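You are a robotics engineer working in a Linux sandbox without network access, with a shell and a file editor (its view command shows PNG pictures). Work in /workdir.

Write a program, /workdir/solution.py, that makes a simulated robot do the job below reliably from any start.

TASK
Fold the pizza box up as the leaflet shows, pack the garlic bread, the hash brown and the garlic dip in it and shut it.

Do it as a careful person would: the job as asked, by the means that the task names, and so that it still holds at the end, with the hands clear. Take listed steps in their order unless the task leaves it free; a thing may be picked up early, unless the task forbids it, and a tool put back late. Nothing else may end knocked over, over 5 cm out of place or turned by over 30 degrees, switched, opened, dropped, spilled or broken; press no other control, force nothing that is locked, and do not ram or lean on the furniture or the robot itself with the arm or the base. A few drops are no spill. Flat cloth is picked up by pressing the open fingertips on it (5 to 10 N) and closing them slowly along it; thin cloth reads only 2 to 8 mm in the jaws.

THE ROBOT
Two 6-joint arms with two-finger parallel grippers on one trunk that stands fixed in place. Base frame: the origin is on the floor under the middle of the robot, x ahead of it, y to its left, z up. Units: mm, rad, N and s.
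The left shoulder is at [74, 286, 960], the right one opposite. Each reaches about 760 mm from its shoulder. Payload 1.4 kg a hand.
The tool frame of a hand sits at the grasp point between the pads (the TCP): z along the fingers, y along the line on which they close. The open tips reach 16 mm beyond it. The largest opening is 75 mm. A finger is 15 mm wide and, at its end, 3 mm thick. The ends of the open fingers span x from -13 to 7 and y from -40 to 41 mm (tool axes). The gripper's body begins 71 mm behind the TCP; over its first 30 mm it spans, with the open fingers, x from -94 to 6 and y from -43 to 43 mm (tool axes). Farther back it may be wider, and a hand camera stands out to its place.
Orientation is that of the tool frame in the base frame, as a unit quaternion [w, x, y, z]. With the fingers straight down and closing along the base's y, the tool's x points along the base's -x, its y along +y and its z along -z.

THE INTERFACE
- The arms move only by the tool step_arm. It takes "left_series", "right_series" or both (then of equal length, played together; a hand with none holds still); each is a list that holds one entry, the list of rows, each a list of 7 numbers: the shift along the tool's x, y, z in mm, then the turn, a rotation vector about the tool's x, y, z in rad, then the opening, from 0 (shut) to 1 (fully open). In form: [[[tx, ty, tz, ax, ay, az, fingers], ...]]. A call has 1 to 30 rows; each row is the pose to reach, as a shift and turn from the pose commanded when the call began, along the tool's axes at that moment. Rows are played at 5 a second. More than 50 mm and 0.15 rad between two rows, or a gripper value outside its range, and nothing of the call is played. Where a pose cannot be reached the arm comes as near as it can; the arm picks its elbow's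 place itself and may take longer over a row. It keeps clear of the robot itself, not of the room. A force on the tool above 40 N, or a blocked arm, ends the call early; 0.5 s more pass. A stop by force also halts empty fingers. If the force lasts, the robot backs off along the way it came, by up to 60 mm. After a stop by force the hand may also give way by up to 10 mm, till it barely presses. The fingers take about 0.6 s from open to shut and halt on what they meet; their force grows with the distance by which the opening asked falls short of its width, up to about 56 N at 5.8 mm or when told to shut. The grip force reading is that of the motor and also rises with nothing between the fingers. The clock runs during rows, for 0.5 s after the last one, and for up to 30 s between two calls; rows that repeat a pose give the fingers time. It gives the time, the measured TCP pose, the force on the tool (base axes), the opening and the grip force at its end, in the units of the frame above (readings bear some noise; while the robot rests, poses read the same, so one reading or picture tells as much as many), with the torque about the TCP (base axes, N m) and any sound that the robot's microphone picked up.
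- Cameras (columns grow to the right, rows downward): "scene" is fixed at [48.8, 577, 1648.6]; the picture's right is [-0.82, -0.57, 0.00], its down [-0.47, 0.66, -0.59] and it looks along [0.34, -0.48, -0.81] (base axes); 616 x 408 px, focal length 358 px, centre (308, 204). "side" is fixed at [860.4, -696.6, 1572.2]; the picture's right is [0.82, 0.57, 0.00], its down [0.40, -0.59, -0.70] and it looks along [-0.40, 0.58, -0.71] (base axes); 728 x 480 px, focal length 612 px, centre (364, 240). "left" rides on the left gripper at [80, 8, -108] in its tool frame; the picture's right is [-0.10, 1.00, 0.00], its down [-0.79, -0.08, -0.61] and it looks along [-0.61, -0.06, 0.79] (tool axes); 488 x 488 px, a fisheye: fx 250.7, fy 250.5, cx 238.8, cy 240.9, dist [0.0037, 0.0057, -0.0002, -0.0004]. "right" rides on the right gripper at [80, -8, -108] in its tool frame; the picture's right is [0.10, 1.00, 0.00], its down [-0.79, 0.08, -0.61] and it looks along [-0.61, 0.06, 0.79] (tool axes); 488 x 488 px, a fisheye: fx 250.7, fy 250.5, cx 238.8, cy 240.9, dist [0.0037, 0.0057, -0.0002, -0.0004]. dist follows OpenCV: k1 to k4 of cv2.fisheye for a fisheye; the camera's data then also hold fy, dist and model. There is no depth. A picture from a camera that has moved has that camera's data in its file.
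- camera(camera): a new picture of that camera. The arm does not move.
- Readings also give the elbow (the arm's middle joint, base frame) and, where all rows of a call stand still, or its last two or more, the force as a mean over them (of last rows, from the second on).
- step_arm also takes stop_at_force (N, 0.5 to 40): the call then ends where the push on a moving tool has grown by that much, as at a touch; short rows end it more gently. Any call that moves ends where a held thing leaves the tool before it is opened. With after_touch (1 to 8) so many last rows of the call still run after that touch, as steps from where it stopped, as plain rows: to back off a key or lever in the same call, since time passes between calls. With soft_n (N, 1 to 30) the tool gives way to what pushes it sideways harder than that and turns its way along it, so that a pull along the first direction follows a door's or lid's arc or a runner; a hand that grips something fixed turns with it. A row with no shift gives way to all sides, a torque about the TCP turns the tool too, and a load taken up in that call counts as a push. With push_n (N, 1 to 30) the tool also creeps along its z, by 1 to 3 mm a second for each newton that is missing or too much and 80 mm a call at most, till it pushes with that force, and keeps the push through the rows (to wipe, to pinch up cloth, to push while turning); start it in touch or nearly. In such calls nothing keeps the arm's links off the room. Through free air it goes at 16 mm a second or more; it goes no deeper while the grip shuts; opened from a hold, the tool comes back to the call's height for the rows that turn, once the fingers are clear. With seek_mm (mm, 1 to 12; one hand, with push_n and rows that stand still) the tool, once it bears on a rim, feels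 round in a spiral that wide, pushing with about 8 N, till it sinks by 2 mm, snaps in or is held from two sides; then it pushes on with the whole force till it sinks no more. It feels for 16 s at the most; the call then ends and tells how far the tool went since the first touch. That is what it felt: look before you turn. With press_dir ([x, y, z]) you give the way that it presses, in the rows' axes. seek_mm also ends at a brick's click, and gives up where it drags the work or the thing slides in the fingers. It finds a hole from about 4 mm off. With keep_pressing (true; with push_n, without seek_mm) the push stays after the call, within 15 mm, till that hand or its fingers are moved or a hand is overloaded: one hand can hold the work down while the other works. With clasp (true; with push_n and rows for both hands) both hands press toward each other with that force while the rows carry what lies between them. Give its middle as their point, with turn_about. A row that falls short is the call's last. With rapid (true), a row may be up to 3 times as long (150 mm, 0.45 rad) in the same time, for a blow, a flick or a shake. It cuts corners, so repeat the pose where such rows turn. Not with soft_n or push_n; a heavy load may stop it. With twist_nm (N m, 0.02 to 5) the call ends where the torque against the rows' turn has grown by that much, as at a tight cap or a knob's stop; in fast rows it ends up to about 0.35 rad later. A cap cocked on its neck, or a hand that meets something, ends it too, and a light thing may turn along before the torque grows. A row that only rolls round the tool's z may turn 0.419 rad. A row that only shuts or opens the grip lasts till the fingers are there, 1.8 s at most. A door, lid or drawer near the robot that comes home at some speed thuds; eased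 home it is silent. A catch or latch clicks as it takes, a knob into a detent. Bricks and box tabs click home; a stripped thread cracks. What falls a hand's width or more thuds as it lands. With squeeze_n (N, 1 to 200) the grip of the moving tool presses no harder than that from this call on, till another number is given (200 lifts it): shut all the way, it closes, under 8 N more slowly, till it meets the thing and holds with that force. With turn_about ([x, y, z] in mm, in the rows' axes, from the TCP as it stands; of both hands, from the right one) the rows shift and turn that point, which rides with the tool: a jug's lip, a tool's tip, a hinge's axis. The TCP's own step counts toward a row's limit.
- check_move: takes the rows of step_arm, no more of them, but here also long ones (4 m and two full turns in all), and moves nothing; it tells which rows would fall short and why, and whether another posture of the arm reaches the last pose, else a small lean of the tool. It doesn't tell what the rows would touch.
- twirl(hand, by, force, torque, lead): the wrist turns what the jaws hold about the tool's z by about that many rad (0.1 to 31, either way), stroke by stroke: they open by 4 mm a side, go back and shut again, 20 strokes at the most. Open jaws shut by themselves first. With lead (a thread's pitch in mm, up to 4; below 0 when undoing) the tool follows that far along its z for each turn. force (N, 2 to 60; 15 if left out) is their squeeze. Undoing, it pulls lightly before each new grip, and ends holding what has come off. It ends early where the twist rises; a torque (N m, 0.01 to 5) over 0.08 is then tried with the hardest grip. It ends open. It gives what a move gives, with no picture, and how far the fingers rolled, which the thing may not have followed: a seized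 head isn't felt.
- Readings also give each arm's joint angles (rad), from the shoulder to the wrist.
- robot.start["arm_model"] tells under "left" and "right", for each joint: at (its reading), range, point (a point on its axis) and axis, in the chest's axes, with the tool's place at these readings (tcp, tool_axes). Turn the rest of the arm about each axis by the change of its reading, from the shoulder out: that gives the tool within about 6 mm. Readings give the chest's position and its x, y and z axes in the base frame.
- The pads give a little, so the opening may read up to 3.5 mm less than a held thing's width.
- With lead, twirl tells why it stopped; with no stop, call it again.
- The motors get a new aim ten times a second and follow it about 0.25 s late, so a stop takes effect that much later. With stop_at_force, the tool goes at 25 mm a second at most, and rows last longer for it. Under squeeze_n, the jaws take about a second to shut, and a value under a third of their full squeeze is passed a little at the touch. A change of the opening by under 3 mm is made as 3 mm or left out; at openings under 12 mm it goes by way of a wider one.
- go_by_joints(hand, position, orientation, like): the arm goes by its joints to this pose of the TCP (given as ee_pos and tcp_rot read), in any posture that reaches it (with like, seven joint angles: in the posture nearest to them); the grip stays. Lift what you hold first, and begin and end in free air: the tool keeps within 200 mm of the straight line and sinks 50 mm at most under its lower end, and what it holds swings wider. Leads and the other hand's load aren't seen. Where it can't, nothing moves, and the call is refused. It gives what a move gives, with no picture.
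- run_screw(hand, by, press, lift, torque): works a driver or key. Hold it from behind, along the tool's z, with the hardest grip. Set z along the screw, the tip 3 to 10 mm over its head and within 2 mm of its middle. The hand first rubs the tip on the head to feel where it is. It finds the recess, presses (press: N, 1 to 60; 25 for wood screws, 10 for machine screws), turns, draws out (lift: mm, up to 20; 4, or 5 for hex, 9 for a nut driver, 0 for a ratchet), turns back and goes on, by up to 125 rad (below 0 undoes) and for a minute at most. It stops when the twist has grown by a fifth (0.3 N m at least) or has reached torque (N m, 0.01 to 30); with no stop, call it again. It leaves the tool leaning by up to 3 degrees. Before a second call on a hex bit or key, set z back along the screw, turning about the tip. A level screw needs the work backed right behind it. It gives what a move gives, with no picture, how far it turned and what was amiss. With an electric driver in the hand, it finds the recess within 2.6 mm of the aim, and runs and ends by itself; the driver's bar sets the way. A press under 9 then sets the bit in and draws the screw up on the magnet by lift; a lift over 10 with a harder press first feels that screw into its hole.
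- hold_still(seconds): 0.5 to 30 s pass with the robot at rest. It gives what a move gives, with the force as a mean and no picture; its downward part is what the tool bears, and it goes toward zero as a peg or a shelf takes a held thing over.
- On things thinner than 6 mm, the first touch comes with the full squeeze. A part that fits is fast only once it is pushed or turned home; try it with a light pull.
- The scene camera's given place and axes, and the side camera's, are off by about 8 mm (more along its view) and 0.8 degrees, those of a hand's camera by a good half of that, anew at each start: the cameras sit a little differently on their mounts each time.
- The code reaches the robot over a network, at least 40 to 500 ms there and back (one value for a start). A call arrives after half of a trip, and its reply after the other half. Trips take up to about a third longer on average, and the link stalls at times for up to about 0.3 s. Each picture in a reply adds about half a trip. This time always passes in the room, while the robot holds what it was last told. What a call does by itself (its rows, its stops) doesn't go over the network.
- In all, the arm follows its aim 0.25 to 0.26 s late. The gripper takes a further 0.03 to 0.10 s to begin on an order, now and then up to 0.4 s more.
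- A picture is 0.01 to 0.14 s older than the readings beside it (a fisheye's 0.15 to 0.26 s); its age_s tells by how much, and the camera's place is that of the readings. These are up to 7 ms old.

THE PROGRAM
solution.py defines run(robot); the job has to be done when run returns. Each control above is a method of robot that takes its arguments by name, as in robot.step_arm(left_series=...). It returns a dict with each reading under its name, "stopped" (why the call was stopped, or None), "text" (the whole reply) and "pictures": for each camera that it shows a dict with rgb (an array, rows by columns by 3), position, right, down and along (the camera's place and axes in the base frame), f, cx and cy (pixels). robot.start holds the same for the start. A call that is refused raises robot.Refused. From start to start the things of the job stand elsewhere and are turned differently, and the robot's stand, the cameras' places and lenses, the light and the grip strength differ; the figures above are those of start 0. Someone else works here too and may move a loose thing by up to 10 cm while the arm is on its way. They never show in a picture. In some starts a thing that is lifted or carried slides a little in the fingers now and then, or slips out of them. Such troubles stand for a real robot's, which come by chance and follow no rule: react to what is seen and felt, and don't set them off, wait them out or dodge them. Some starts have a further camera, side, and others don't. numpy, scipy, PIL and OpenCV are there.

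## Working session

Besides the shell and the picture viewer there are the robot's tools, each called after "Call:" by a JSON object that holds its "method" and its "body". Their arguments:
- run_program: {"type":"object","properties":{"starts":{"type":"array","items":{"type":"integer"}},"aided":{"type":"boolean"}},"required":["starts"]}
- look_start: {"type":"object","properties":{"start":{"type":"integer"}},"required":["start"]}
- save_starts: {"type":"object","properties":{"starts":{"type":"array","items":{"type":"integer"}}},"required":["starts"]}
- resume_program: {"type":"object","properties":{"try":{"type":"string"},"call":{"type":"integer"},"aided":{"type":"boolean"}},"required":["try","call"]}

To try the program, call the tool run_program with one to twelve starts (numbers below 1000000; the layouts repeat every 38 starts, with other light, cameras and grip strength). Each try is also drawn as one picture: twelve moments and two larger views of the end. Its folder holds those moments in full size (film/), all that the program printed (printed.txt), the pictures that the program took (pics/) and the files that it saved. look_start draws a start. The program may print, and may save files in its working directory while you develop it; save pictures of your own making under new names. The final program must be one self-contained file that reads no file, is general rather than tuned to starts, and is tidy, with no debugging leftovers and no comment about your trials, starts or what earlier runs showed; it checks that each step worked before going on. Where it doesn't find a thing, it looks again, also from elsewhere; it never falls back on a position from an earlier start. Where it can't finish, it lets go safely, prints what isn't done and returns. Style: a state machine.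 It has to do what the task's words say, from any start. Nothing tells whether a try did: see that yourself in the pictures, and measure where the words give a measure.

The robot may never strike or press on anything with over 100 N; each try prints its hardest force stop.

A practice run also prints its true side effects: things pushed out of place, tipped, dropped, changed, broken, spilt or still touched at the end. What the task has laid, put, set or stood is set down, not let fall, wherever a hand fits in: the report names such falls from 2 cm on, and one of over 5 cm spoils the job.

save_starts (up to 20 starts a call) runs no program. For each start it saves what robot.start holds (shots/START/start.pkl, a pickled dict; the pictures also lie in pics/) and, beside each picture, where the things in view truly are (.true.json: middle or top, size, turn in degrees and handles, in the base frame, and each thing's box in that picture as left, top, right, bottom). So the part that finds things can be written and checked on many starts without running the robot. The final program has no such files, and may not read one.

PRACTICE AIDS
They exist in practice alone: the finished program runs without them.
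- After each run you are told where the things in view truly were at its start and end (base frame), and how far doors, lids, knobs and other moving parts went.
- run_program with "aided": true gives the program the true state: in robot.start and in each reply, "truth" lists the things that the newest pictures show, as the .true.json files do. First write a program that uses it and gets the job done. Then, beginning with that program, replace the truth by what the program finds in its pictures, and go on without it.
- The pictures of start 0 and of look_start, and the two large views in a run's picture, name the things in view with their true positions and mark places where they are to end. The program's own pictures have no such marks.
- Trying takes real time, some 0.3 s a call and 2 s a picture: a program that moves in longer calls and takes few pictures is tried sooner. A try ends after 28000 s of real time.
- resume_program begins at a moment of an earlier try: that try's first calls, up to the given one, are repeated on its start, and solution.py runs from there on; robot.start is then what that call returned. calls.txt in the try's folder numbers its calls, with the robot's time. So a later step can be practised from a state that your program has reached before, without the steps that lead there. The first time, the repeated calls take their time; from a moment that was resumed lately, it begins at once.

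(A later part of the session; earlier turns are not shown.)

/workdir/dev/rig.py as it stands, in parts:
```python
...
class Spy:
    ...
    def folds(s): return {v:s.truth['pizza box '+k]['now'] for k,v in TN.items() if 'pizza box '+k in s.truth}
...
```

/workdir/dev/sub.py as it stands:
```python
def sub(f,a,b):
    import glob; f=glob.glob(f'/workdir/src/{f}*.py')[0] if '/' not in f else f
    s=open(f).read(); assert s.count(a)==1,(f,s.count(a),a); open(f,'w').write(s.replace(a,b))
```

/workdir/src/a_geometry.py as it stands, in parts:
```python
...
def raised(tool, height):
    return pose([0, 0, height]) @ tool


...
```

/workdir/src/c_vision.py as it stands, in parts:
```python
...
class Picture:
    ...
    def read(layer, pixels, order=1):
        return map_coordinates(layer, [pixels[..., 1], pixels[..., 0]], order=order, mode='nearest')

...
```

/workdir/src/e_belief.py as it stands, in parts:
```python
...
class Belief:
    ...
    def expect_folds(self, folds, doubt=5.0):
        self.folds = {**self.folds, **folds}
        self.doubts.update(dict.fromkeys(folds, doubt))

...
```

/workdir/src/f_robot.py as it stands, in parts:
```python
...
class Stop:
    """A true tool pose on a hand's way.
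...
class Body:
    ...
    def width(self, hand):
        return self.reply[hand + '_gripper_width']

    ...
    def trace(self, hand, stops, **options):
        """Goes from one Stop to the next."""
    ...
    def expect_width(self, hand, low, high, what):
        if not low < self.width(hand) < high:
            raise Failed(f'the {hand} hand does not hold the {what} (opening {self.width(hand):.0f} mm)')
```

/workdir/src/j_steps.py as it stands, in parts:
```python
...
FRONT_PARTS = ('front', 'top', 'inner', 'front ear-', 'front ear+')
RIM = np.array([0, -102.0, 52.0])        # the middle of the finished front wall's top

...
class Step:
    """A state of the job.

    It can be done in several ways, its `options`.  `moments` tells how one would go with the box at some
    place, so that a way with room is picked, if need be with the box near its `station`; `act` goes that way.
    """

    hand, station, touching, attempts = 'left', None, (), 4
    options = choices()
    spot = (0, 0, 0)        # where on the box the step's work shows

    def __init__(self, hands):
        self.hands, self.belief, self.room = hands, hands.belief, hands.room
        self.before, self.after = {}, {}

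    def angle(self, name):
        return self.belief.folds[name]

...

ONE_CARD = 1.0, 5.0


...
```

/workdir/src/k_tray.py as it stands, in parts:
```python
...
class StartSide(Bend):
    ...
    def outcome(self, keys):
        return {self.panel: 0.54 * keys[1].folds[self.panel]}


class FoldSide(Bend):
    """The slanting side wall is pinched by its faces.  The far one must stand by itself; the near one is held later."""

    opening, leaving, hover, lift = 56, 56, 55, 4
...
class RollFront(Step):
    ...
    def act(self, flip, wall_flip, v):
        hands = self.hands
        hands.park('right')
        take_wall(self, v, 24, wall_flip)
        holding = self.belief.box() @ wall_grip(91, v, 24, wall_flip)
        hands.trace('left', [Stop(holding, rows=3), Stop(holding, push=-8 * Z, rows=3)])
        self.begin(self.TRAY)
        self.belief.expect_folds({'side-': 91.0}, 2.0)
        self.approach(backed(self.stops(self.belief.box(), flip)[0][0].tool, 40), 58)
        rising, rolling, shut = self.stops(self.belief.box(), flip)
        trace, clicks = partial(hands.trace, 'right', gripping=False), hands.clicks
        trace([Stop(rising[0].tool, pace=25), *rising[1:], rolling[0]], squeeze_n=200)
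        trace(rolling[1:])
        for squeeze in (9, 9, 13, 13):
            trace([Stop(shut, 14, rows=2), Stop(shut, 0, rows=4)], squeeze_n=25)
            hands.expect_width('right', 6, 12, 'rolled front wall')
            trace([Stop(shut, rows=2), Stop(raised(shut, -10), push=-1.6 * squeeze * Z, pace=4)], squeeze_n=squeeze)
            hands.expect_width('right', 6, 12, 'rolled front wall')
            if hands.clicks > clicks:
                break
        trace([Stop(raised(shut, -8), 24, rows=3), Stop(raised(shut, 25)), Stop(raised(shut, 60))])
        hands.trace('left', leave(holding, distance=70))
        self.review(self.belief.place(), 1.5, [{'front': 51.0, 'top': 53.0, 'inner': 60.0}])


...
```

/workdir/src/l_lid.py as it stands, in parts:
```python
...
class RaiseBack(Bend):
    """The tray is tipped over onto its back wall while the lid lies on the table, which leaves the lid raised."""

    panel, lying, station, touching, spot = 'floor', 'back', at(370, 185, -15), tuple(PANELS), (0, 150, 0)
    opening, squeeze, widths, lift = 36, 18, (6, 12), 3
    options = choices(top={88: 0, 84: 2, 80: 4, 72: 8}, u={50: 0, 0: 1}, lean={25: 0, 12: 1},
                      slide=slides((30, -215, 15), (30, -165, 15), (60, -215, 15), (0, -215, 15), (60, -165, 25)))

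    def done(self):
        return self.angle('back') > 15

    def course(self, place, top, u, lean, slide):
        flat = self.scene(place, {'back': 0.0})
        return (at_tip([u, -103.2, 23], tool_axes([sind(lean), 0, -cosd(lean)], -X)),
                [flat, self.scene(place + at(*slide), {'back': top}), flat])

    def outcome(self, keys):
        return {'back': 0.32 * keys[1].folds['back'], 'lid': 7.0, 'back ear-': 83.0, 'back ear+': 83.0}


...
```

```bash
cd /workdir; dev/lg 064_3 - | sed -e 's/ be-=[0-9]* be+=[0-9]*//' 
```

```text
== crease the rim #1 @133 t=407
   plan CreaseRim 1 -45 (0, -100, -14)  m10
     @134 left 14 rows w75.2 F [-1.  -0.4  0. ] s-=79 s+=90 fe-=88 fe+=87 front=43 box 374 258 -7 0
     @135 right 2 rows w30.4 F [-0.9 -0.7  0.1] s-=79 s+=90 fe-=88 fe+=87 front=43 box 374 258 -7 0
     @137 right 8 rows w2.4 F [-0.4  0.1  0.2] s-=79 s+=90 fe-=88 fe+=87 front=40 box 374 259 -7 0
   width top 2.4 [-0.4  0.1  0.2] off [ 0.3 -1.  -0.4] s-=79 s+=90 fe-=88 fe+=87 front=40 box 374 259 -7 0
     @138 right 17 rows w2.4 F [-0.6  1.4  8. ] s-=79 s+=90 fe-=87 fe+=86 front=15 top=95 box 375 175 -20 1
   width top 2.4 [0.  1.1 8. ] off [ 2.8 11.4 -6.5] s-=79 s+=90 fe-=87 fe+=86 front=15 top=95 box 375 174 -20 1
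     @140 right 12 rows w30.4 F [-0.3  1.  -0.6] s-=79 s+=90 fe-=87 fe+=86 front=26 top=55 box 375 161 -21 0
   -> s-=79 s+=90 fe-=87 fe+=86 front=26 top=55 box 375 161 -21 0
== roll the front wall over #1 @141 t=431
   plan RollFront -1 -1 55 at [422. 185. -14.   0.] m10
     @142 right 14 rows w74.8 F [0.9 0.3 0.3] s-=79 s+=90 fe-=87 fe+=86 front=26 top=55 box 375 161 -21 0
     @143 left 11 rows w75.2 F [-0.7  0.3 -0.2] s-=79 s+=90 fe-=87 fe+=86 front=26 top=55 box 375 161 -21 0
     @145 left 17 rows w75.2 F [-0.4 -0.1 -0.3] s-=79 s+=90 fe-=87 fe+=86 front=27 top=55 box 410 189 -14 0
   plan RollFront -1 -1 55  m10
     @147 left 11 rows w75.2 F [-0.6  0.  -0.5] s-=79 s+=90 fe-=87 fe+=86 front=27 top=55 box 410 189 -14 0
     @148 left 11 rows w36.0 F [ 1.2 -0.7 -0.1] s-=79 s+=90 fe-=87 fe+=86 front=27 top=55 box 410 189 -14 0
     @150 left 5 rows w2.0 F [0.4 0.1 1.1] s-=84 s+=90 fe-=87 fe+=86 front=27 top=55 box 412 188 -14 0
   width side wall 2.0 [0.4 0.1 1.1] off [-0.1 -2.3 -0.8] s-=84 s+=90 fe-=87 fe+=86 front=27 top=55 box 412 188 -14 0
     @151 left 6 rows w2.0 F [ 1.3  0.8 11.6] s-=90 s+=90 fe-=87 fe+=86 front=27 top=55 box 411 187 -14 0
     @152 right 14 rows w57.6 F [-0.4 -0.5  0.6] s-=90 s+=90 fe-=87 fe+=86 front=27 top=55 box 411 187 -14 0
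   look @153 right ok 0.55 95 wide [ 8.2 -3.7 -0.6]
     @154 right 11 rows w54.8 F [-1.5 -1.7  3.1] s-=90 s+=90 fe-=90 fe+=91 front=90 top=95 inner=7 box 411 187 -14 0
     @155 right 10 rows w20.8 F [0.7 2.6 4.2] s-=90 s+=90 fe-=90 fe+=90 front=89 top=97 inner=62 box 410 185 -15 0
     @156 right 6 rows w19.2 F [-1.  -2.4  1.3] s-=90 s+=90 fe-=90 fe+=90 front=89 top=94 inner=67 box 410 185 -15 0
   width rolled front wall 19.2 [-1.  -2.4  1.3] off [ 0.2  0.5 -2.1] s-=90 s+=90 fe-=90 fe+=90 front=89 top=94 inner=67 box 410 185 -15 0
   FAIL the right hand does not hold the rolled front wall (opening 19 mm) | s-=90 s+=90 fe-=90 fe+=90 front=89 top=94 inner=67 box 410 185 -15 0
     @157 right 7 rows w49.2 F [-1.4 -1.6 -0.9] s-=90 s+=90 fe-=88 fe+=87 front=50 top=56 inner=35 box 410 185 -15 0
     @158 left 7 rows w32.0 F [-0.5 -0.4  0.3] s-=79 s+=90 fe-=88 fe+=87 front=50 top=56 inner=35 box 410 185 -15 0
     @159 right 17 rows w75.2 F [0.3 0.  1.1] s-=79 s+=90 fe-=88 fe+=87 front=50 top=56 inner=35 box 410 185 -15 0
     @160 left 16 rows w75.2 F [-0.1  1.1 -0.4] s-=79 s+=90 fe-=88 fe+=87 front=50 top=56 inner=35 box 410 185 -15 0
   look @161 left ok 0.73 125 [ 8.6 -4.4 -0.3] top 65/56 inner 27/35
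   -> s-=79 s+=90 fe-=88 fe+=87 front=50 top=56 inner=35 box 410 185 -15 0
== roll the front wall over #2 @161 t=490
   plan RollFront -1 -1 55  m10
     @162 left 13 rows w75.2 F [-1.  -2.1 -0.9] s-=79 s+=90 fe-=88 fe+=87 front=50 top=56 inner=35 box 410 185 -15 0
     @163 left 11 rows w36.0 F [-1.3  0.1 -0.1] s-=79 s+=90 fe-=88 fe+=87 front=50 top=56 inner=35 box 410 185 -15 0
     @165 left 5 rows w2.0 F [-0.5 -0.4  0.6] s-=84 s+=90 fe-=88 fe+=87 front=50 top=56 inner=35 box 409 185 -15 0
   width side wall 2.0 [-0.5 -0.4  0.6] off [ 1.2 -1.1  0.3] s-=84 s+=90 fe-=88 fe+=87 front=50 top=56 inner=35 box 409 185 -15 0
     @166 left 6 rows w2.0 F [0.8 1.1 7.8] s-=91 s+=90 fe-=88 fe+=87 front=50 top=56 inner=35 box 409 185 -15 0
     @167 right 14 rows w58.0 F [-0.8 -0.1 -0.1] s-=91 s+=90 fe-=88 fe+=87 front=50 top=56 inner=35 box 409 185 -15 0
   look @168 right ok 0.59 108 [ 8.7 -4.  -0.5] top 64/56 inner 26/35
     @169 right 11 rows w52.4 F [ 0.3 -0.5  6.6] s-=91 s+=92 fe-=89 fe+=94 front=80 top=67 inner=58 box 409 185 -15 0
     @170 right 10 rows w20.4 F [-0.4  1.8  0.3] s-=90 s+=92 fe-=90 fe+=90 front=89 top=81 inner=85 box 405 179 -17 0
     @171 right 6 rows w8.8 F [3.4 1.2 0.2] s-=92 s+=91 fe-=90 fe+=90 front=90 top=70 inner=110 box 409 183 -15 1
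   width rolled front wall 8.8 [3.4 1.2 0.2] off [-3.  -1.1  1.7] s-=92 s+=91 fe-=90 fe+=90 front=90 top=70 inner=110 box 409 183 -15 1
   SOUND @172 heard: click, click
     @172 right 10 rows w9.2 F [-0.7 -0.6 16.5] s-=90 s+=91 fe-=90 fe+=90 front=90 top=81 inner=100 box 409 183 -15 0
   width rolled front wall 9.2 [-0.7 -0.6 16.5] off [-1.6 -3.3 -0.6] s-=90 s+=91 fe-=90 fe+=90 front=90 top=81 inner=100 box 409 183 -15 0
     @173 right 5 rows w24.4 F [-2.  -3.4 -0.6] s-=90 s+=91 fe-=90 fe+=90 front=90 top=81 inner=98 box 409 183 -15 0
     @174 left 5 rows w36.0 F [ 0.9 -0.1 -0.1] s-=91 s+=91 fe-=90 fe+=90 front=90 top=81 inner=98 box 409 183 -15 0
   -> s-=91 s+=91 fe-=90 fe+=90 front=90 top=81 inner=98 box 409 183 -15 0
== press the tabs home #1 @175 t=528
   plan PressRim 1 8  m10
     @176 right 17 rows w75.2 F [0.6 0.  0.7] s-=91 s+=91 fe-=90 fe+=90 front=90 top=81 inner=98 box 409 183 -15 0
     @177 left 25 rows w75.2 F [ 1.1 -0.6  0. ] s-=91 s+=91 fe-=90 fe+=90 front=90 top=81 inner=98 box 409 183 -15 0
     @179 left 10 rows w74.8 F [-3.4  2.4 24.1] s-=91 s+=91 fe-=90 fe+=90 front=90 top=95 inner=84 box 409 183 -15 0
     @181 left 5 rows w75.2 F [-0.1 -0.1 -0.2] s-=90 s+=91 fe-=90 fe+=90 front=89 top=95 inner=84 box 409 183 -15 0
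   -> s-=90 s+=91 fe-=90 fe+=90 front=89 top=95 inner=84 box 409 183 -15 0
     @183 left 15 rows w75.2 F [1.2 0.6 0.3] s-=90 s+=91 fe-=90 fe+=90 front=89 top=95 inner=84 box 409 183 -15 0
END t=557 s-=90 s+=91 fe-=90 fe+=90 front=89 top=95 inner=84 box 409 183 -15 0 [ 402.5 -366.3   20. ] [ 317.6 -335.2   19. ] [ 231.7 -335.5   24. ]
```

```bash
cd /workdir && python3 - <<'P'
exec(open('dev/sub.py').read())
sub('k_',"""            trace([Stop(shut, 14, rows=2), Stop(shut, 0, rows=4)], squeeze_n=25)
            hands.expect_width('right', 6, 12, 'rolled front wall')
            trace([Stop(shut, rows=2), Stop(raised(shut, -10), push=-1.6 * squeeze * Z, pace=4)], squeeze_n=squeeze)
            hands.expect_width('right', 6, 12, 'rolled front wall')
            if hands.clicks > clicks:
                break
""","""            trace([Stop(shut, min(hands.width('right') + 5, 22), rows=2), Stop(shut, 0, rows=5)], squeeze_n=200)
            if hands.width('right') < ROLLED[1]:
                trace([Stop(shut, rows=2), Stop(raised(shut, -10), push=-1.6 * squeeze * Z, pace=4)], squeeze_n=squeeze)
            if hands.clicks > clicks:
                break
        hands.expect_width('right', *ROLLED, 'rolled front wall')
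""")
sub('j_',"ONE_CARD = 1.0, 5.0\n","")
sub('j_',"RIM = np.array(","ONE_CARD, ROLLED = (1.0, 5.0), (6.0, 12.0)        # what the jaws read on a wall, and on the finished front wall\nRIM = np.array(")
sub('l_',"36, 18, (6, 12), 3","36, 18, ROLLED, 3")
sub('k_',"""        return {self.panel: 0.54 * keys[1].folds[self.panel]}
""","""        return {self.panel: 0.54 * keys[1].folds[self.panel]}

    def recover(self):
        super().recover()
        self.belief.expect_folds({self.ear: min(self.angle(self.ear), 8.0)})
""")
sub('j_',"attempts = 'left', None, (), 4","attempts = 'left', None, (), 5")
P
dev/mk
```

```text
(no output)
```

Call:
{"method": "run_program", "body": {"starts": [35,0,8,24], "aided": true}}

```text
start 35: the program ran to its end; ended at 733 s after 203 calls; force stops 0; side effects: none; picture: runs/065_start35/film.png
truly, at the start (base frame, mm): pizza box middle [405.0, 235.0, 741.0], turned -11.0 degrees; garlic bread middle [444.0, -226.0, 760.0], turned -170.0 degrees; pizza box inside top [406.0, 237.0, 743.0], turned -11.0 degrees; hash brown middle [444.0, -136.0, 759.0], turned -180.0 degrees; garlic dip middle [415.0, -56.0, 764.0], turned -162.0 degrees; pizza box left front ear middle [257.0, 129.0, 741.0], turned to -0.0 degrees (shut 90.0, open 0.0); pizza box front wall middle [380.0, 107.0, 741.0], turned to -0.0 degrees (shut 90.0, open 0.0); pizza box wall top middle [375.0, 80.0, 741.0], turned to 0.0 degrees (shut 90.0, open 0.0); pizza box inner wall middle [370.0, 53.0, 741.0], turned to 0.0 degrees (shut 90.0, open 0.0); pizza box left side middle [282.0, 259.0, 741.0], turned to 0.0 degrees (shut 90.0, open 0.0); pizza box right front ear middle [503.0, 81.0, 741.0], turned to -0.0 degrees (shut 90.0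, open 0.0); order board middle [435.0, -142.0, 745.0], turned -174.0 degrees; pizza box right side middle [529.0, 211.0, 741.0], turned to 0.0 degrees (shut 90.0, open 0.0); pizza box left back ear middle [307.0, 387.0, 741.0], turned to 0.0 degrees (shut 90.0, open 0.0); pizza box back wall middle [431.0, 363.0, 741.0], turned to -0.0 degrees (shut 90.0, open 0.0); pizza box right back ear middle [554.0, 339.0, 741.0], turned to 0.0 degrees (shut 90.0, open 0.0)
truly, at the end (base frame, mm): pizza box middle [422.0, 72.0, 761.0], turned 8.0 degrees; garlic bread middle [444.0, -226.0, 760.0], turned -170.0 degrees; pizza box inside top [422.0, 74.0, 762.0], turned 8.0 degrees; hash brown middle [444.0, -136.0, 759.0], turned -180.0 degrees; garlic dip middle [415.0, -56.0, 764.0], turned -162.0 degrees; pizza box lid flap middle [371.0, 436.0, 801.0], turned to 0.2 degrees (shut 90.0, open 0.0); pizza box left lid wing middle [272.0, 307.0, 771.0], turned to 0.5 degrees (shut 90.0, open 0.0); pizza box lid middle [387.0, 320.0, 770.0], turned to 12.0 degrees (shut 90.0, open 0.0); pizza box right lid wing middle [502.0, 339.0, 771.0], turned to 1.3 degrees (shut 90.0, open 0.0); pizza box left back ear middle [332.0, 171.0, 765.0], turned to 79.9 degrees (shut 90.0, open 0.0); order board middle [435.0, -142.0, 745.0], turned -174.0 degrees; pizza box back wall middle [404.0, 199.0, 743.0], turned to 13.4 degrees (shut 90.0, open 0.0); pizza box left front ear middle [363.0, -35.0, 804.0], turned to 89.6 degrees (shut 90.0, open 0.0); pizza box right back ear middle [481.0, 192.0, 765.0], turned to 79.9 degrees (shut 90.0, open 0.0)
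truly, parts that move: pizza box left front ear turns from 90 (shut) to 0 (open) degrees: -0 at the start, -0 to 149.8 on the way, 89.6 at the end; pizza box front wall turns from 90 (shut) to 0 (open) degrees: -0 at the start, -2.3 to 90.5 on the way, 89.4 at the end; pizza box wall top turns from 90 (shut) to 0 (open) degrees: 0 at the start, 0 to 97.9 on the way, 87.6 at the end; pizza box inner wall turns from 90 (shut) to 0 (open) degrees: 0 at the start, 0 to 110.3 on the way, 91.6 at the end; pizza box left side turns from 90 (shut) to 0 (open) degrees: 0 at the start, -0.1 to 133.5 on the way, 89.1 at the end; pizza box right front ear turns from 90 (shut) to 0 (open) degrees: -0 at the start, -37.2 to 145.7 on the way, 89.6 at the end; pizza box right side turns from 90 (shut) to 0 (open) degrees: 0 at the start, -0.1 to 150.1 on the way, 89.1 at the end; pizza box left back ear turns from 90 (shut) to 0 (open) degrees: 0 at the start, -0.6 to 138 on the way, 79.9 at the end
raise the back wall: the left hand does not hold the floor (opening 21 mm)
raise the back wall: the left hand does not hold the floor (opening 20 mm)
raise the back wall: there is no room for the hands
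raise the back wall: there is no room for the hands
raise the back wall: there is no room for the hands
Giving up: cannot raise the back wall.  Not done: raise the back wall, take the box up, fold the first wing, fold the second wing, put the box down, fold the flap, set the box ready, pack the garlic bread, pack the hash brown, pack the garlic dip, shut the lid.

start 0: the program ran to its end; ended at 668 s after 200 calls; force stops 0; side effects: order box left dust is still touched; picture: runs/065_start0/film.png
truly, at the start (base frame, mm): pizza box middle [433.0, 95.0, 741.0], turned 11.0 degrees; garlic bread middle [609.0, -292.0, 760.0], turned -103.0 degrees; pizza box inside top [432.0, 97.0, 743.0], turned 11.0 degrees; hash brown middle [526.0, -255.0, 759.0], turned -113.0 degrees; garlic dip middle [441.0, -250.0, 764.0], turned -95.0 degrees; pizza box left side middle [309.0, 70.0, 741.0], turned to 0.0 degrees (shut 90.0, open 0.0); pizza box left front ear middle [336.0, -59.0, 741.0], turned to -0.0 degrees (shut 90.0, open 0.0); pizza box left back ear middle [284.0, 198.0, 741.0], turned to 0.0 degrees (shut 90.0, open 0.0); pizza box front wall middle [458.0, -33.0, 741.0], turned to -0.0 degrees (shut 90.0, open 0.0); pizza box wall top middle [464.0, -60.0, 741.0], turned to 0.0 degrees (shut 90.0, open 0.0); pizza box back wall middle [407.0, 223.0, 741.0], turned to -0.0 degrees (shut 90.0, open 0.0); pizza box inner wall middle [469.0, -86.0, 741.0], turned to 0.0 degrees (shut 90.0, open 0.0); pizza box left lid wing middle [268.0, 327.0, 741.0], turned to 0.0 degrees (shut 90.0, open 0.0); pizza box right side middle [556.0, 120.0, 741.0], turned to 0.0 degrees (shut 90.0, open 0.0); pizza box right front ear middle [582.0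, -10.0, 741.0], turned to 0.0 degrees (shut 90.0, open 0.0); pizza box lid middle [382.0, 347.0, 741.0], turned to 0.0 degrees (shut 90.0, open 0.0)
truly, at the end (base frame, mm): pizza box middle [398.0, -84.0, 748.0], turned 21.0 degrees; garlic bread middle [609.0, -292.0, 760.0], turned -103.0 degrees; pizza box inside top [397.0, -82.0, 750.0], turned 21.0 degrees; hash brown middle [526.0, -255.0, 759.0], turned -113.0 degrees; garlic dip middle [441.0, -250.0, 764.0], turned -95.0 degrees; pizza box lid flap middle [264.0, 261.0, 804.0], turned to 0.3 degrees (shut 90.0, open 0.0); pizza box left front ear middle [367.0, -205.0, 780.0], turned to 89.6 degrees (shut 90.0, open 0.0); pizza box wall top middle [434.0, -177.0, 803.0], turned to 84.8 degrees (shut 90.0, open 0.0); pizza box front wall middle [436.0, -181.0, 779.0], turned to 89.4 degrees (shut 90.0, open 0.0); pizza box inner wall middle [433.0, -175.0, 780.0], turned to 94.3 degrees (shut 90.0, open 0.0); pizza box left side middle [302.0, -119.0, 773.0], turned to 88.9 degrees (shut 90.0, open 0.0); order board middle [528.0, -266.0, 745.0], turned -107.0 degrees; pizza box right lid wing middle [413.0, 197.0, 774.0], turned to 1.0 degrees (shut 90.0, open 0.0); pizza box lid middle [306.0, 152.0, 773.0], turned to 8.9 degrees (shut 90.0, open 0.0); pizza box right front ear middle [502.0, -152.0, 780.0], turned to 89.6 degrees (shut 90.0, open 0.0); pizza box left lid wing middle [197.0, 112.0, 774.0], turned to 0.4 degrees (shut 90.0, open 0.0)
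truly, parts that move: pizza box left side turns from 90 (shut) to 0 (open) degrees: 0 at the start, -0.1 to 132.8 on the way, 88.9 at the end; pizza box left front ear turns from 90 (shut) to 0 (open) degrees: -0 at the start, -0 to 149.2 on the way, 89.6 at the end; pizza box left back ear turns from 90 (shut) to 0 (open) degrees: 0 at the start, -0.1 to 138.5 on the way, 80 at the end; pizza box front wall turns from 90 (shut) to 0 (open) degrees: -0 at the start, -1.9 to 90.5 on the way, 89.4 at the end; pizza box wall top turns from 90 (shut) to 0 (open) degrees: 0 at the start, 0 to 97.4 on the way, 84.8 at the end; pizza box back wall turns from 90 (shut) to 0 (open) degrees: -0 at the start, -1.3 to 42.3 on the way, 9.7 at the end; pizza box inner wall turns from 90 (shut) to 0 (open) degrees: 0 at the start, 0 to 108.5 on the way, 94.3 at the end; pizza box left lid wing turns from 90 (shut) to 0 (open) degrees: 0 at the start, 0 to 0.6 on the way, 0.4 at the end
raise the back wall: the left hand does not hold the floor (opening 22 mm)
raise the back wall: the left hand does not hold the floor (opening 22 mm)
raise the back wall: the left hand does not hold the floor (opening 20 mm)
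raise the back wall: there is no room for the hands
raise the back wall: there is no room for the hands
Giving up: cannot raise the back wall.  Not done: raise the back wall, take the box up, fold the first wing, fold the second wing, put the box down, fold the flap, set the box ready, pack the garlic bread, pack the hash brown, pack the garlic dip, shut the lid.

start 8: the program ran to its end; ended at 653 s after 201 calls; force stops 0; side effects: none; picture: runs/065_start8/film.png
truly, at the start (base frame, mm): pizza box middle [325.0, 158.0, 741.0], turned 28.0 degrees; garlic bread middle [404.0, -220.0, 760.0], turned -21.0 degrees; pizza box inside top [325.0, 159.0, 743.0], turned 28.0 degrees; hash brown middle [358.0, -298.0, 759.0], turned -31.0 degrees; garlic dip middle [341.0, -382.0, 764.0], turned -13.0 degrees; order board middle [369.0, -298.0, 745.0], turned -25.0 degrees; pizza box left front ear middle [276.0, -18.0, 741.0], turned to 0.0 degrees (shut 90.0, open 0.0); pizza box left side middle [214.0, 99.0, 741.0], turned to 0.0 degrees (shut 90.0, open 0.0); pizza box front wall middle [387.0, 42.0, 741.0], turned to -0.0 degrees (shut 90.0, open 0.0); pizza box wall top middle [399.0, 18.0, 741.0], turned to 0.0 degrees (shut 90.0, open 0.0); pizza box inner wall middle [412.0, -6.0, 741.0], turned to 0.0 degrees (shut 90.0, open 0.0); pizza box left back ear middle [154.0, 214.0, 741.0], turned to 0.0 degrees (shut 90.0, open 0.0); pizza box right front ear middle [498.0, 100.0, 741.0], turned to -0.0 degrees (shut 90.0, open 0.0); pizza box back wall middle [264.0, 273.0, 741.0], turned to -0.0 degrees (shut 90.0, open 0.0); pizza box right side middle [436.0, 217.0, 741.0], turned to 0.0 degrees (shut 90.0, open 0.0); pizza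 box right back ear middle [375.0, 332.0, 741.0], turned to 0.0 degrees (shut 90.0, open 0.0)
truly, at the end (base frame, mm): pizza box middle [391.0, -18.0, 747.0], turned 14.0 degrees; garlic bread middle [404.0, -220.0, 760.0], turned -21.0 degrees; pizza box inside top [390.0, -16.0, 748.0], turned 14.0 degrees; hash brown middle [358.0, -298.0, 759.0], turned -31.0 degrees; garlic dip middle [341.0, -382.0, 764.0], turned -13.0 degrees; pizza box lid flap middle [299.0, 340.0, 802.0], turned to 0.3 degrees (shut 90.0, open 0.0); order board middle [369.0, -298.0, 745.0], turned -25.0 degrees; pizza box lid middle [328.0, 227.0, 770.0], turned to 11.6 degrees (shut 90.0, open 0.0); pizza box left front ear middle [345.0, -135.0, 776.0], turned to 89.6 degrees (shut 90.0, open 0.0); pizza box left lid wing middle [215.0, 201.0, 771.0], turned to 0.8 degrees (shut 90.0, open 0.0); pizza box right lid wing middle [440.0, 259.0, 772.0], turned to 1.3 degrees (shut 90.0, open 0.0); pizza box wall top middle [416.0, -116.0, 800.0], turned to 87.1 degrees (shut 90.0, open 0.0); pizza box front wall middle [417.0, -120.0, 776.0], turned to 89.4 degrees (shut 90.0, open 0.0); pizza box inner wall middle [415.0, -113.0, 777.0], turned to 92.0 degrees (shut 90.0, open 0.0); pizza box left side middle [292.0, -42.0, 771.0], turned to 89.1 degrees (shut 90.0, open 0.0)
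truly, parts that move: pizza box left front ear turns from 90 (shut) to 0 (open) degrees: 0 at the start, 0 to 148.5 on the way, 89.6 at the end; pizza box left side turns from 90 (shut) to 0 (open) degrees: 0 at the start, -0.1 to 134.7 on the way, 89.1 at the end; pizza box front wall turns from 90 (shut) to 0 (open) degrees: -0 at the start, -1.4 to 90.5 on the way, 89.4 at the end; pizza box wall top turns from 90 (shut) to 0 (open) degrees: 0 at the start, 0 to 97 on the way, 87.1 at the end; pizza box inner wall turns from 90 (shut) to 0 (open) degrees: 0 at the start, 0 to 110.6 on the way, 92 at the end; pizza box left back ear turns from 90 (shut) to 0 (open) degrees: 0 at the start, -0.7 to 138.1 on the way, 79.8 at the end; pizza box right front ear turns from 90 (shut) to 0 (open) degrees: -0 at the start, -36.6 to 147 on the way, 89.6 at the end; pizza box back wall turns from 90 (shut) to 0 (open) degrees: -0 at the start, -0.7 to 29.2 on the way, 6.2 at the end
raise the back wall: the left hand does not hold the floor (opening 22 mm)
raise the back wall: the left hand does not hold the floor (opening 22 mm)
raise the back wall: there is no room for the hands
raise the back wall: there is no room for the hands
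raise the back wall: there is no room for the hands
Giving up: cannot raise the back wall.  Not done: raise the back wall, take the box up, fold the first wing, fold the second wing, put the box down, fold the flap, set the box ready, pack the garlic bread, pack the hash brown, pack the garlic dip, shut the lid.

start 24: the program ran to its end; ended at 731 s after 212 calls; force stops 0; side effects: none; picture: runs/065_start24/film.png
truly, at the start (base frame, mm): pizza box middle [325.0, 222.0, 741.0], turned 1.0 degrees; garlic bread middle [385.0, -100.0, 760.0], turned -4.0 degrees; pizza box inside top [325.0, 224.0, 743.0], turned 1.0 degrees; hash brown middle [363.0, -188.0, 759.0], turned -14.0 degrees; garlic dip middle [371.0, -273.0, 764.0], turned 4.0 degrees; pizza box front wall middle [326.0, 92.0, 741.0], turned to -0.0 degrees (shut 90.0, open 0.0); pizza box wall top middle [327.0, 64.0, 741.0], turned to 0.0 degrees (shut 90.0, open 0.0); pizza box inner wall middle [327.0, 37.0, 741.0], turned to 0.0 degrees (shut 90.0, open 0.0); pizza box left front ear middle [201.0, 88.0, 741.0], turned to -0.0 degrees (shut 90.0, open 0.0); pizza box right front ear middle [452.0, 91.0, 741.0], turned to -0.0 degrees (shut 90.0, open 0.0); pizza box left side middle [199.0, 221.0, 741.0], turned to 0.0 degrees (shut 90.0, open 0.0); pizza box right side middle [450.0, 224.0, 741.0], turned to 0.0 degrees (shut 90.0, open 0.0); pizza box back wall middle [323.0, 353.0, 741.0], turned to -0.0 degrees (shut 90.0, open 0.0); pizza box left back ear middle [197.0, 351.0, 741.0], turned to 0.0 degrees (shut 90.0, open 0.0); pizza box right back ear middle [448.0, 354.0, 741.0], turned to 0.0 degrees (shut 90.0, open 0.0); order board middle [373.0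, -184.0, 745.0], turned -8.0 degrees
truly, at the end (base frame, mm): pizza box middle [417.0, 35.0, 757.0], turned 9.0 degrees; garlic bread middle [385.0, -100.0, 760.0], turned -4.0 degrees; pizza box inside top [417.0, 37.0, 758.0], turned 9.0 degrees; hash brown middle [363.0, -188.0, 759.0], turned -14.0 degrees; garlic dip middle [371.0, -273.0, 764.0], turned 4.0 degrees; pizza box lid flap middle [361.0, 403.0, 785.0], turned to 0.2 degrees (shut 90.0, open 0.0); pizza box left lid wing middle [264.0, 271.0, 763.0], turned to 0.7 degrees (shut 90.0, open 0.0); pizza box lid middle [379.0, 285.0, 762.0], turned to 9.5 degrees (shut 90.0, open 0.0); order board middle [373.0, -184.0, 745.0], turned -8.0 degrees; pizza box right lid wing middle [493.0, 306.0, 763.0], turned to 1.1 degrees (shut 90.0, open 0.0); pizza box left front ear middle [360.0, -74.0, 797.0], turned to 89.6 degrees (shut 90.0, open 0.0); pizza box left back ear middle [326.0, 133.0, 765.0], turned to 80.0 degrees (shut 90.0, open 0.0); pizza box wall top middle [431.0, -59.0, 820.0], turned to 86.9 degrees (shut 90.0, open 0.0); pizza box front wall middle [432.0, -66.0, 797.0], turned to 89.4 degrees (shut 90.0, open 0.0); pizza box back wall middle [397.0, 163.0, 742.0], turned to 10.1 degrees (shut 90.0, open 0.0); pizza box inner wall middle [431.0, -59.0, 796.0], turned to 92.2 degrees (shut 90.0, open 0.0)
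truly, parts that move: pizza box front wall turns from 90 (shut) to 0 (open) degrees: -0 at the start, -1.2 to 90.5 on the way, 89.4 at the end; pizza box wall top turns from 90 (shut) to 0 (open) degrees: 0 at the start, 0 to 97.2 on the way, 86.9 at the end; pizza box inner wall turns from 90 (shut) to 0 (open) degrees: 0 at the start, 0 to 110 on the way, 92.2 at the end; pizza box left front ear turns from 90 (shut) to 0 (open) degrees: -0 at the start, -0 to 149.8 on the way, 89.6 at the end; pizza box right front ear turns from 90 (shut) to 0 (open) degrees: -0 at the start, -35.5 to 147.3 on the way, 89.6 at the end; pizza box left side turns from 90 (shut) to 0 (open) degrees: 0 at the start, 0 to 133.8 on the way, 89.1 at the end; pizza box right side turns from 90 (shut) to 0 (open) degrees: 0 at the start, -0.1 to 149.6 on the way, 89.1 at the end; pizza box back wall turns from 90 (shut) to 0 (open) degrees: -0 at the start, -0.5 to 38.9 on the way, 10.1 at the end
raise the back wall: the left hand does not hold the floor (opening 23 mm)
raise the back wall: the left hand does not hold the floor (opening 21 mm)
raise the back wall: there is no room for the hands
raise the back wall: there is no room for the hands
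raise the back wall: there is no room for the hands
Giving up: cannot raise the back wall.  Not done: raise the back wall, take the box up, fold the first wing, fold the second wing, put the box down, fold the flap, set the box ready, pack the garlic bread, pack the hash brown, pack the garlic dip, shut the lid.
```

```bash
cd /workdir; for s in 35 0 8 24; do echo "#### $s"; dev/lg 065_$s survey "raise the back" | grep -E "FAIL|SOUND|#[2-9]|NO |width top|rolled" | sed -e 's/ be-=[0-9]* be+=[0-9]*//'; done; dev/lg 065_35 "press the" | head -14 | sed -e 's/s-=.* be+=[0-9]*//'
```

```text
#### 35
   width top 2.5 [0.8 0.2 0.9] off [-1.8 -0.6 -2.1] s-=78 s+=87 fe-=88 fe+=86 front=39 top=2 box 362 251 7 0
   width top 2.2 [0.9 1.6 9.4] off [  3.   12.9 -10. ] s-=78 s+=87 fe-=88 fe+=86 front=15 top=89 inner=6 box 338 200 -1 0
   SOUND @156 heard: click, click
   width rolled front wall 9.5 [ 0.6  0.9 21. ] off [-0.4  1.4  2.3] s-=91 s+=90 fe-=90 fe+=90 front=90 top=84 inner=96 box 384 218 -14 0
#### 0
   width top 2.2 [-0.2 -0.5 -0.7] off [ 0.6 -0.7 -1.2] s-=78 s+=88 fe-=88 fe+=87 front=41 box 396 228 -7 0
   width top 2.2 [ 2.3  2.6 10.9] off [  1.9  19.  -11. ] s-=78 s+=88 fe-=88 fe+=86 front=15 top=87 inner=7 box 379 180 -15 0
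   SOUND @158 heard: click, click
   width rolled front wall 9.2 [ 0.7  0.4 21.6] off [-3.1 -2.   1.8] s-=91 s+=90 fe-=90 fe+=90 front=90 top=80 inner=100 box 368 163 -14 0
#### 8
   width top 2.2 [-0.3  0.2  0.4] off [ 0.3 -0.8 -0.6] s-=79 s+=88 fe-=88 fe+=87 front=41 box 373 222 0 0
   width top 2.2 [1.1 1.8 9.9] off [ 1.4 13.3 -8.8] s-=79 s+=88 fe-=87 fe+=87 front=14 top=92 inner=5 box 353 171 -8 0
   SOUND @164 heard: click, click
   width rolled front wall 9.2 [-1.8 -0.6 17.7] off [-3.3 -3.   4.9] s-=91 s+=90 fe-=90 fe+=90 front=90 top=83 inner=97 box 348 160 -7 0
#### 24
   width top 2.3 [-1.  -0.8  0.3] off [ 1.3 -1.2 -0.6] s-=78 s+=89 fe-=88 fe+=87 front=41 box 401 217 -8 0
   width top 2.3 [1.7 2.4 9.9] off [ 1.8 16.5 -9.2] s-=78 s+=89 fe-=88 fe+=87 front=12 top=92 inner=6 box 384 167 -16 0
   SOUND @157 heard: click, click
   width rolled front wall 9.4 [-0.1 -1.3 20.2] off [-4.6 -1.   2.4] s-=91 s+=90 fe-=90 fe+=90 front=90 top=84 inner=96 box 382 212 -14 0
== press the tabs home #1 @159 t=486
   plan PressRim 1 8  m10
   ->  front=89 top=95 inner=84 box 384 218 -14 0
== raise the back wall #1 @166 t=510
   plan RaiseBack 84 50 25 (30, -215, 15)  m10
   width floor 9.0 [-0.1 -0.6  0.2] off [-0.  -1.1 -0.4]  front=90 top=95 inner=86 box 384 219 -14 0
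   width floor 21.3 [-1.2  0.9  2.6] off [-5.4 -4.4  0.7]  front=90 top=92 inner=88 back=25 lid=32 box 418 155 -1 57
   FAIL the left hand does not hold the floor (opening 21 mm) |  front=90 top=92 inner=88 back=25 lid=32 box 418 155 -1 57
   look @174 left ok 0.71 142 wide [-2.6 -5.7  0.2]
   ->  front=89 top=91 inner=88 back=6 lid=11 box 417 129 -1 0
== raise the back wall #2 @174 t=537
   plan RaiseBack 88 50 25 (30, -165, 15)  m10
   width floor 9.0 [-0.3  0.1  1.4] off [ 1.6 -1.2 -0.6]  front=90 top=91 inner=90 back=6 lid=11 box 417 128 -1 0
   width floor 20.2 [ 0.2 -0.2  3.2] off [-3.8 -6.8  0.5]  front=90 top=89 inner=92 back=43 lid=21 box 416 116 8 64
```

```bash
cd /workdir && python3 - <<'P'
exec(open('dev/sub.py').read())
sub('l_',"    opening, squeeze, widths, lift = 36, 18, ROLLED, 3\n","    opening, widths, press = 36, ROLLED, 2\n")
P
dev/mk 065_start35 166
```

```text
(no output)
```

Call:
{"method": "resume_program", "body": {"try": "065_start35", "call": 166, "aided": true}}

```text
start 35: the program ran to its end; ended at 777 s after 82 calls; force stops 0; side effects: none; picture: runs/066_start35/film.png
truly, at the start (base frame, mm): pizza box middle [405.0, 235.0, 741.0], turned -11.0 degrees; garlic bread middle [444.0, -226.0, 760.0], turned -170.0 degrees; pizza box inside top [406.0, 237.0, 743.0], turned -11.0 degrees; hash brown middle [444.0, -136.0, 759.0], turned -180.0 degrees; garlic dip middle [415.0, -56.0, 764.0], turned -162.0 degrees; pizza box left front ear middle [257.0, 129.0, 741.0], turned to -0.0 degrees (shut 90.0, open 0.0); pizza box front wall middle [380.0, 107.0, 741.0], turned to -0.0 degrees (shut 90.0, open 0.0); pizza box wall top middle [375.0, 80.0, 741.0], turned to 0.0 degrees (shut 90.0,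 open 0.0); pizza box inner wall middle [370.0, 53.0, 741.0], turned to 0.0 degrees (shut 90.0, open 0.0); pizza box left side middle [282.0, 259.0, 741.0], turned to 0.0 degrees (shut 90.0, open 0.0); pizza box right front ear middle [503.0, 81.0, 741.0], turned to -0.0 degrees (shut 90.0, open 0.0); order board middle [435.0, -142.0, 745.0], turned -174.0 degrees; pizza box right side middle [529.0, 211.0, 741.0], turned to 0.0 degrees (shut 90.0, open 0.0); pizza box left back ear middle [307.0, 387.0, 741.0], turned to 0.0 degrees (shut 90.0, open 0.0); pizza box back wall middle [431.0, 363.0, 741.0], turned to -0.0 degrees (shut 90.0, open 0.0); pizza box right back ear middle [554.0, 339.0, 741.0], turned to 0.0 degrees (shut 90.0, open 0.0)
truly, at the end (base frame, mm): pizza box middle [385.0, 171.0, 741.0], turned -12.0 degrees; garlic bread middle [430.0, 166.0, 753.0], turned -102.0 degrees; pizza box inside top [386.0, 173.0, 743.0], turned -12.0 degrees; hash brown middle [353.0, 216.0, 752.0], turned -103.0 degrees; garlic dip middle [337.0, 142.0, 757.0], turned 156.0 degrees; pizza box left back ear middle [335.0, 288.0, 766.0], turned to 89.4 degrees (shut 90.0, open 0.0); pizza box back wall middle [408.0, 276.0, 766.0], turned to 87.5 degrees (shut 90.0, open 0.0); pizza box left lid wing middle [292.0, 196.0, 767.0], turned to 91.9 degrees (shut 90.0, open 0.0); pizza box left side middle [286.0, 193.0, 766.0], turned to 89.5 degrees (shut 90.0, open 0.0); pizza box lid middle [387.0, 178.0, 786.0], turned to 94.4 degrees (shut 90.0, open 0.0); pizza box right back ear middle [480.0, 256.0, 766.0], turned to 89.4 degrees (shut 90.0, open 0.0); order board middle [435.0, -142.0, 745.0], turned -174.0 degrees
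truly, parts that move: pizza box left front ear turns from 90 (shut) to 0 (open) degrees: -0 at the start, -0 to 149.8 on the way, 89.6 at the end; pizza box front wall turns from 90 (shut) to 0 (open) degrees: -0 at the start, -2.3 to 90.6 on the way, 89.4 at the end; pizza box wall top turns from 90 (shut) to 0 (open) degrees: 0 at the start, 0 to 97.9 on the way, 87.4 at the end; pizza box inner wall turns from 90 (shut) to 0 (open) degrees: 0 at the start, 0 to 110.3 on the way, 91.8 at the end; pizza box left side turns from 90 (shut) to 0 (open) degrees: 0 at the start, -0.1 to 133.5 on the way, 89.5 at the end; pizza box right front ear turns from 90 (shut) to 0 (open) degrees: -0 at the start, -37.2 to 145.7 on the way, 89.6 at the end; pizza box right side turns from 90 (shut) to 0 (open) degrees: 0 at the start, -0.1 to 150.1 on the way, 89.1 at the end; pizza box left back ear turns from 90 (shut) to 0 (open) degrees: 0 at the start, -0.6 to 138 on the way, 89.4 at the end
The box is folded, packed and shut.
```

```bash
cd /workdir; dev/lg 066_35 - | sed -e 's/s-=[0-9]* s+=[0-9]* fe-=[0-9]* fe+=[0-9]* //' -e 's/front=[0-9]* top=[0-9]* inner=[0-9]* //'
```

```text
== raise the back wall #1 @166 t=510
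   plan RaiseBack 84 50 25 (30, -215, 15)  m10
   width floor 8.7 [ 0.1  0.  -1.7] off [ 0.8 -1.1 -0.2] be-=80 be+=80 box 384 219 -14 0
   width floor 8.7 [ 0.9 -0.3  4. ] off [-4.6 -1.8  1.1] be-=89 be+=89 back=83 lid=8 box 418 101 -1 84
   -> be-=83 be+=83 back=28 lid=8 box 395 213 -14 0
== take the box up #1 @173 t=533
   plan TakeBox  m10
   look @175 left ok 0.70 137 [-1.9 -5.4 -0.1] inner 87/93
   width side wall 2.2 [-0.2 -0.5  0.9] off [ 2.  -0.6 -0.3] be-=83 be+=83 back=28 lid=8 box 397 213 -14 0
   -> be-=83 be+=83 back=28 lid=8 box 397 213 -14 0
== fold the first wing #1 @176 t=541
   plan FoldWing 157 10 at [ 400.  215. -213.   20.] m10
   plan Carry 350 0  m10
   plan FoldWing 157 10  m10
   width wing- 2.0 [0.1 0.1 0. ] off [ 0.2 -0.7  0.7] be-=83 be+=83 back=28 lid=8 box 403 221 -213 19
   width wing- 2.0 [1.5 0.  0.1] off [-1.1 -0.6  0.4] be-=82 be+=83 back=28 lid=9 flap=-12 w-=154 box 402 222 -213 19
   -> be-=83 be+=83 back=29 lid=8 w-=92 box 402 221 -213 19
== fold the second wing #1 @185 t=578
   plan FoldWing 157 10 at [ 415.  215. -197.   20.] m10
   plan Carry 330 0  m10
   plan FoldWing 157 10  m10
   width wing+ 2.0 [0.5 0.2 0.5] off [-1.6 -0.7  0.2] be-=83 be+=83 back=29 lid=8 w-=92 box 418 223 -197 19
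   width wing+ 2.0 [0.5 0.3 0.8] off [-1.5 -0.9  1.3] be-=83 be+=83 back=28 lid=8 flap=-11 w-=92 w+=154 box 420 224 -198 19
   -> be-=83 be+=83 back=28 lid=8 w-=92 w+=92 box 419 222 -197 19
== put the box down #1 @194 t=617
   plan PutBox at [365. 175. -15.   0.] m10
   plan Carry 350 0  m10
   plan PutBox  m10
   -> be-=83 be+=82 back=28 lid=8 w-=92 w+=92 box 370 177 -16 0
== fold the flap #1 @199 t=632
   plan FoldFlap 50 0 -1 20 0 at [405. 175.  -7.   0.] m10
   look @203 left ok 0.68 97 [ 0.1 -8.   0.2] inner 87/92
   plan FoldFlap 50 0 -1 20 8  m10
   width flap 2.2 [-0.1 -0.2  1.1] off [ 1.5 -1.4  1.4] be-=83 be+=82 back=27 lid=9 flap=18 w-=92 w+=92 box 386 174 -12 0
   width flap 2.2 [-0.7  1.4  1.9] off [-1.2  3.6  0.3] be-=82 be+=82 back=24 lid=9 flap=130 w-=92 w+=92 box 388 170 -12 5
   look @210 left ok 0.59 101 wide [ 0.2 -3.9 -0.3]
   -> be-=82 be+=82 back=26 lid=8 flap=76 w-=92 w+=92 box 385 171 -12 0
== set the box ready #1 @210 t=670
   plan Align -1 24  m10
   -> be-=82 be+=82 back=26 lid=8 flap=76 w-=92 w+=92 box 385 171 -12 0
== pack the garlic bread #1 @210 t=670
   plan Pack 0 38 0 0 90  m5
   width garlic bread 44.2 [-1.1 -0.2 -0.5] off [ 0.9 -1.5 -2.5] be-=82 be+=82 back=26 lid=8 flap=76 w-=92 w+=92 box 385 171 -12 0
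   width garlic bread 41.2 [-0.2 -1.8 -0.5] off [ 3.5 -1.1 -1.4] be-=82 be+=82 back=26 lid=8 flap=76 w-=92 w+=92 box 385 171 -12 0
   -> be-=82 be+=82 back=26 lid=8 flap=76 w-=92 w+=92 box 385 171 -12 0
== pack the hash brown #1 @218 t=694
   plan Pack 0 30 0 0 90  m6
   width hash brown 46.8 [-0.1  0.6  0.3] off [ 0.6  0.1 -0.3] be-=82 be+=82 back=26 lid=8 flap=76 w-=92 w+=92 box 385 171 -12 0
   width hash brown 46.8 [-1.4 -2.3  0.2] off [ 1.1 -0.4 -0.1] be-=82 be+=82 back=26 lid=8 flap=76 w-=92 w+=92 box 385 171 -12 0
   look @223 right ok 0.51 59 wide [-1.5 -5.7 -0.2]
   -> be-=82 be+=82 back=26 lid=8 flap=76 w-=92 w+=92 box 385 171 -12 0
== pack the garlic dip #1 @225 t=712
   plan Pack 120 22 0 0 90  m7
   width garlic dip 51.2 [-1.6 -0.4 -0.3] off [0.9 0.4 0.3] be-=82 be+=82 back=26 lid=8 flap=76 w-=92 w+=92 box 385 171 -12 0
   width garlic dip 51.2 [-1.4 -1.2  0.2] off [-0.8  1.7 -0.1] be-=82 be+=82 back=26 lid=8 flap=76 w-=92 w+=92 box 385 171 -12 0
   look @230 right ok 0.53 89 wide [-0.4 -4.4 -0.4]
   -> be-=82 be+=82 back=26 lid=8 flap=76 w-=92 w+=92 box 385 171 -12 0
== shut the lid #1 @232 t=731
   plan Shut -1 24  m10
   -> be-=89 be+=82 back=88 lid=94 flap=85 w-=92 w+=92 box 385 171 -12 0
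END t=776 be-=89 be+=89 back=88 lid=94 flap=85 w-=92 w+=92 box 385 171 -12 0 [45.1  4.5 13. ] [-40.7  37.4  12. ] [-40.9 -38.3  17. ]
```

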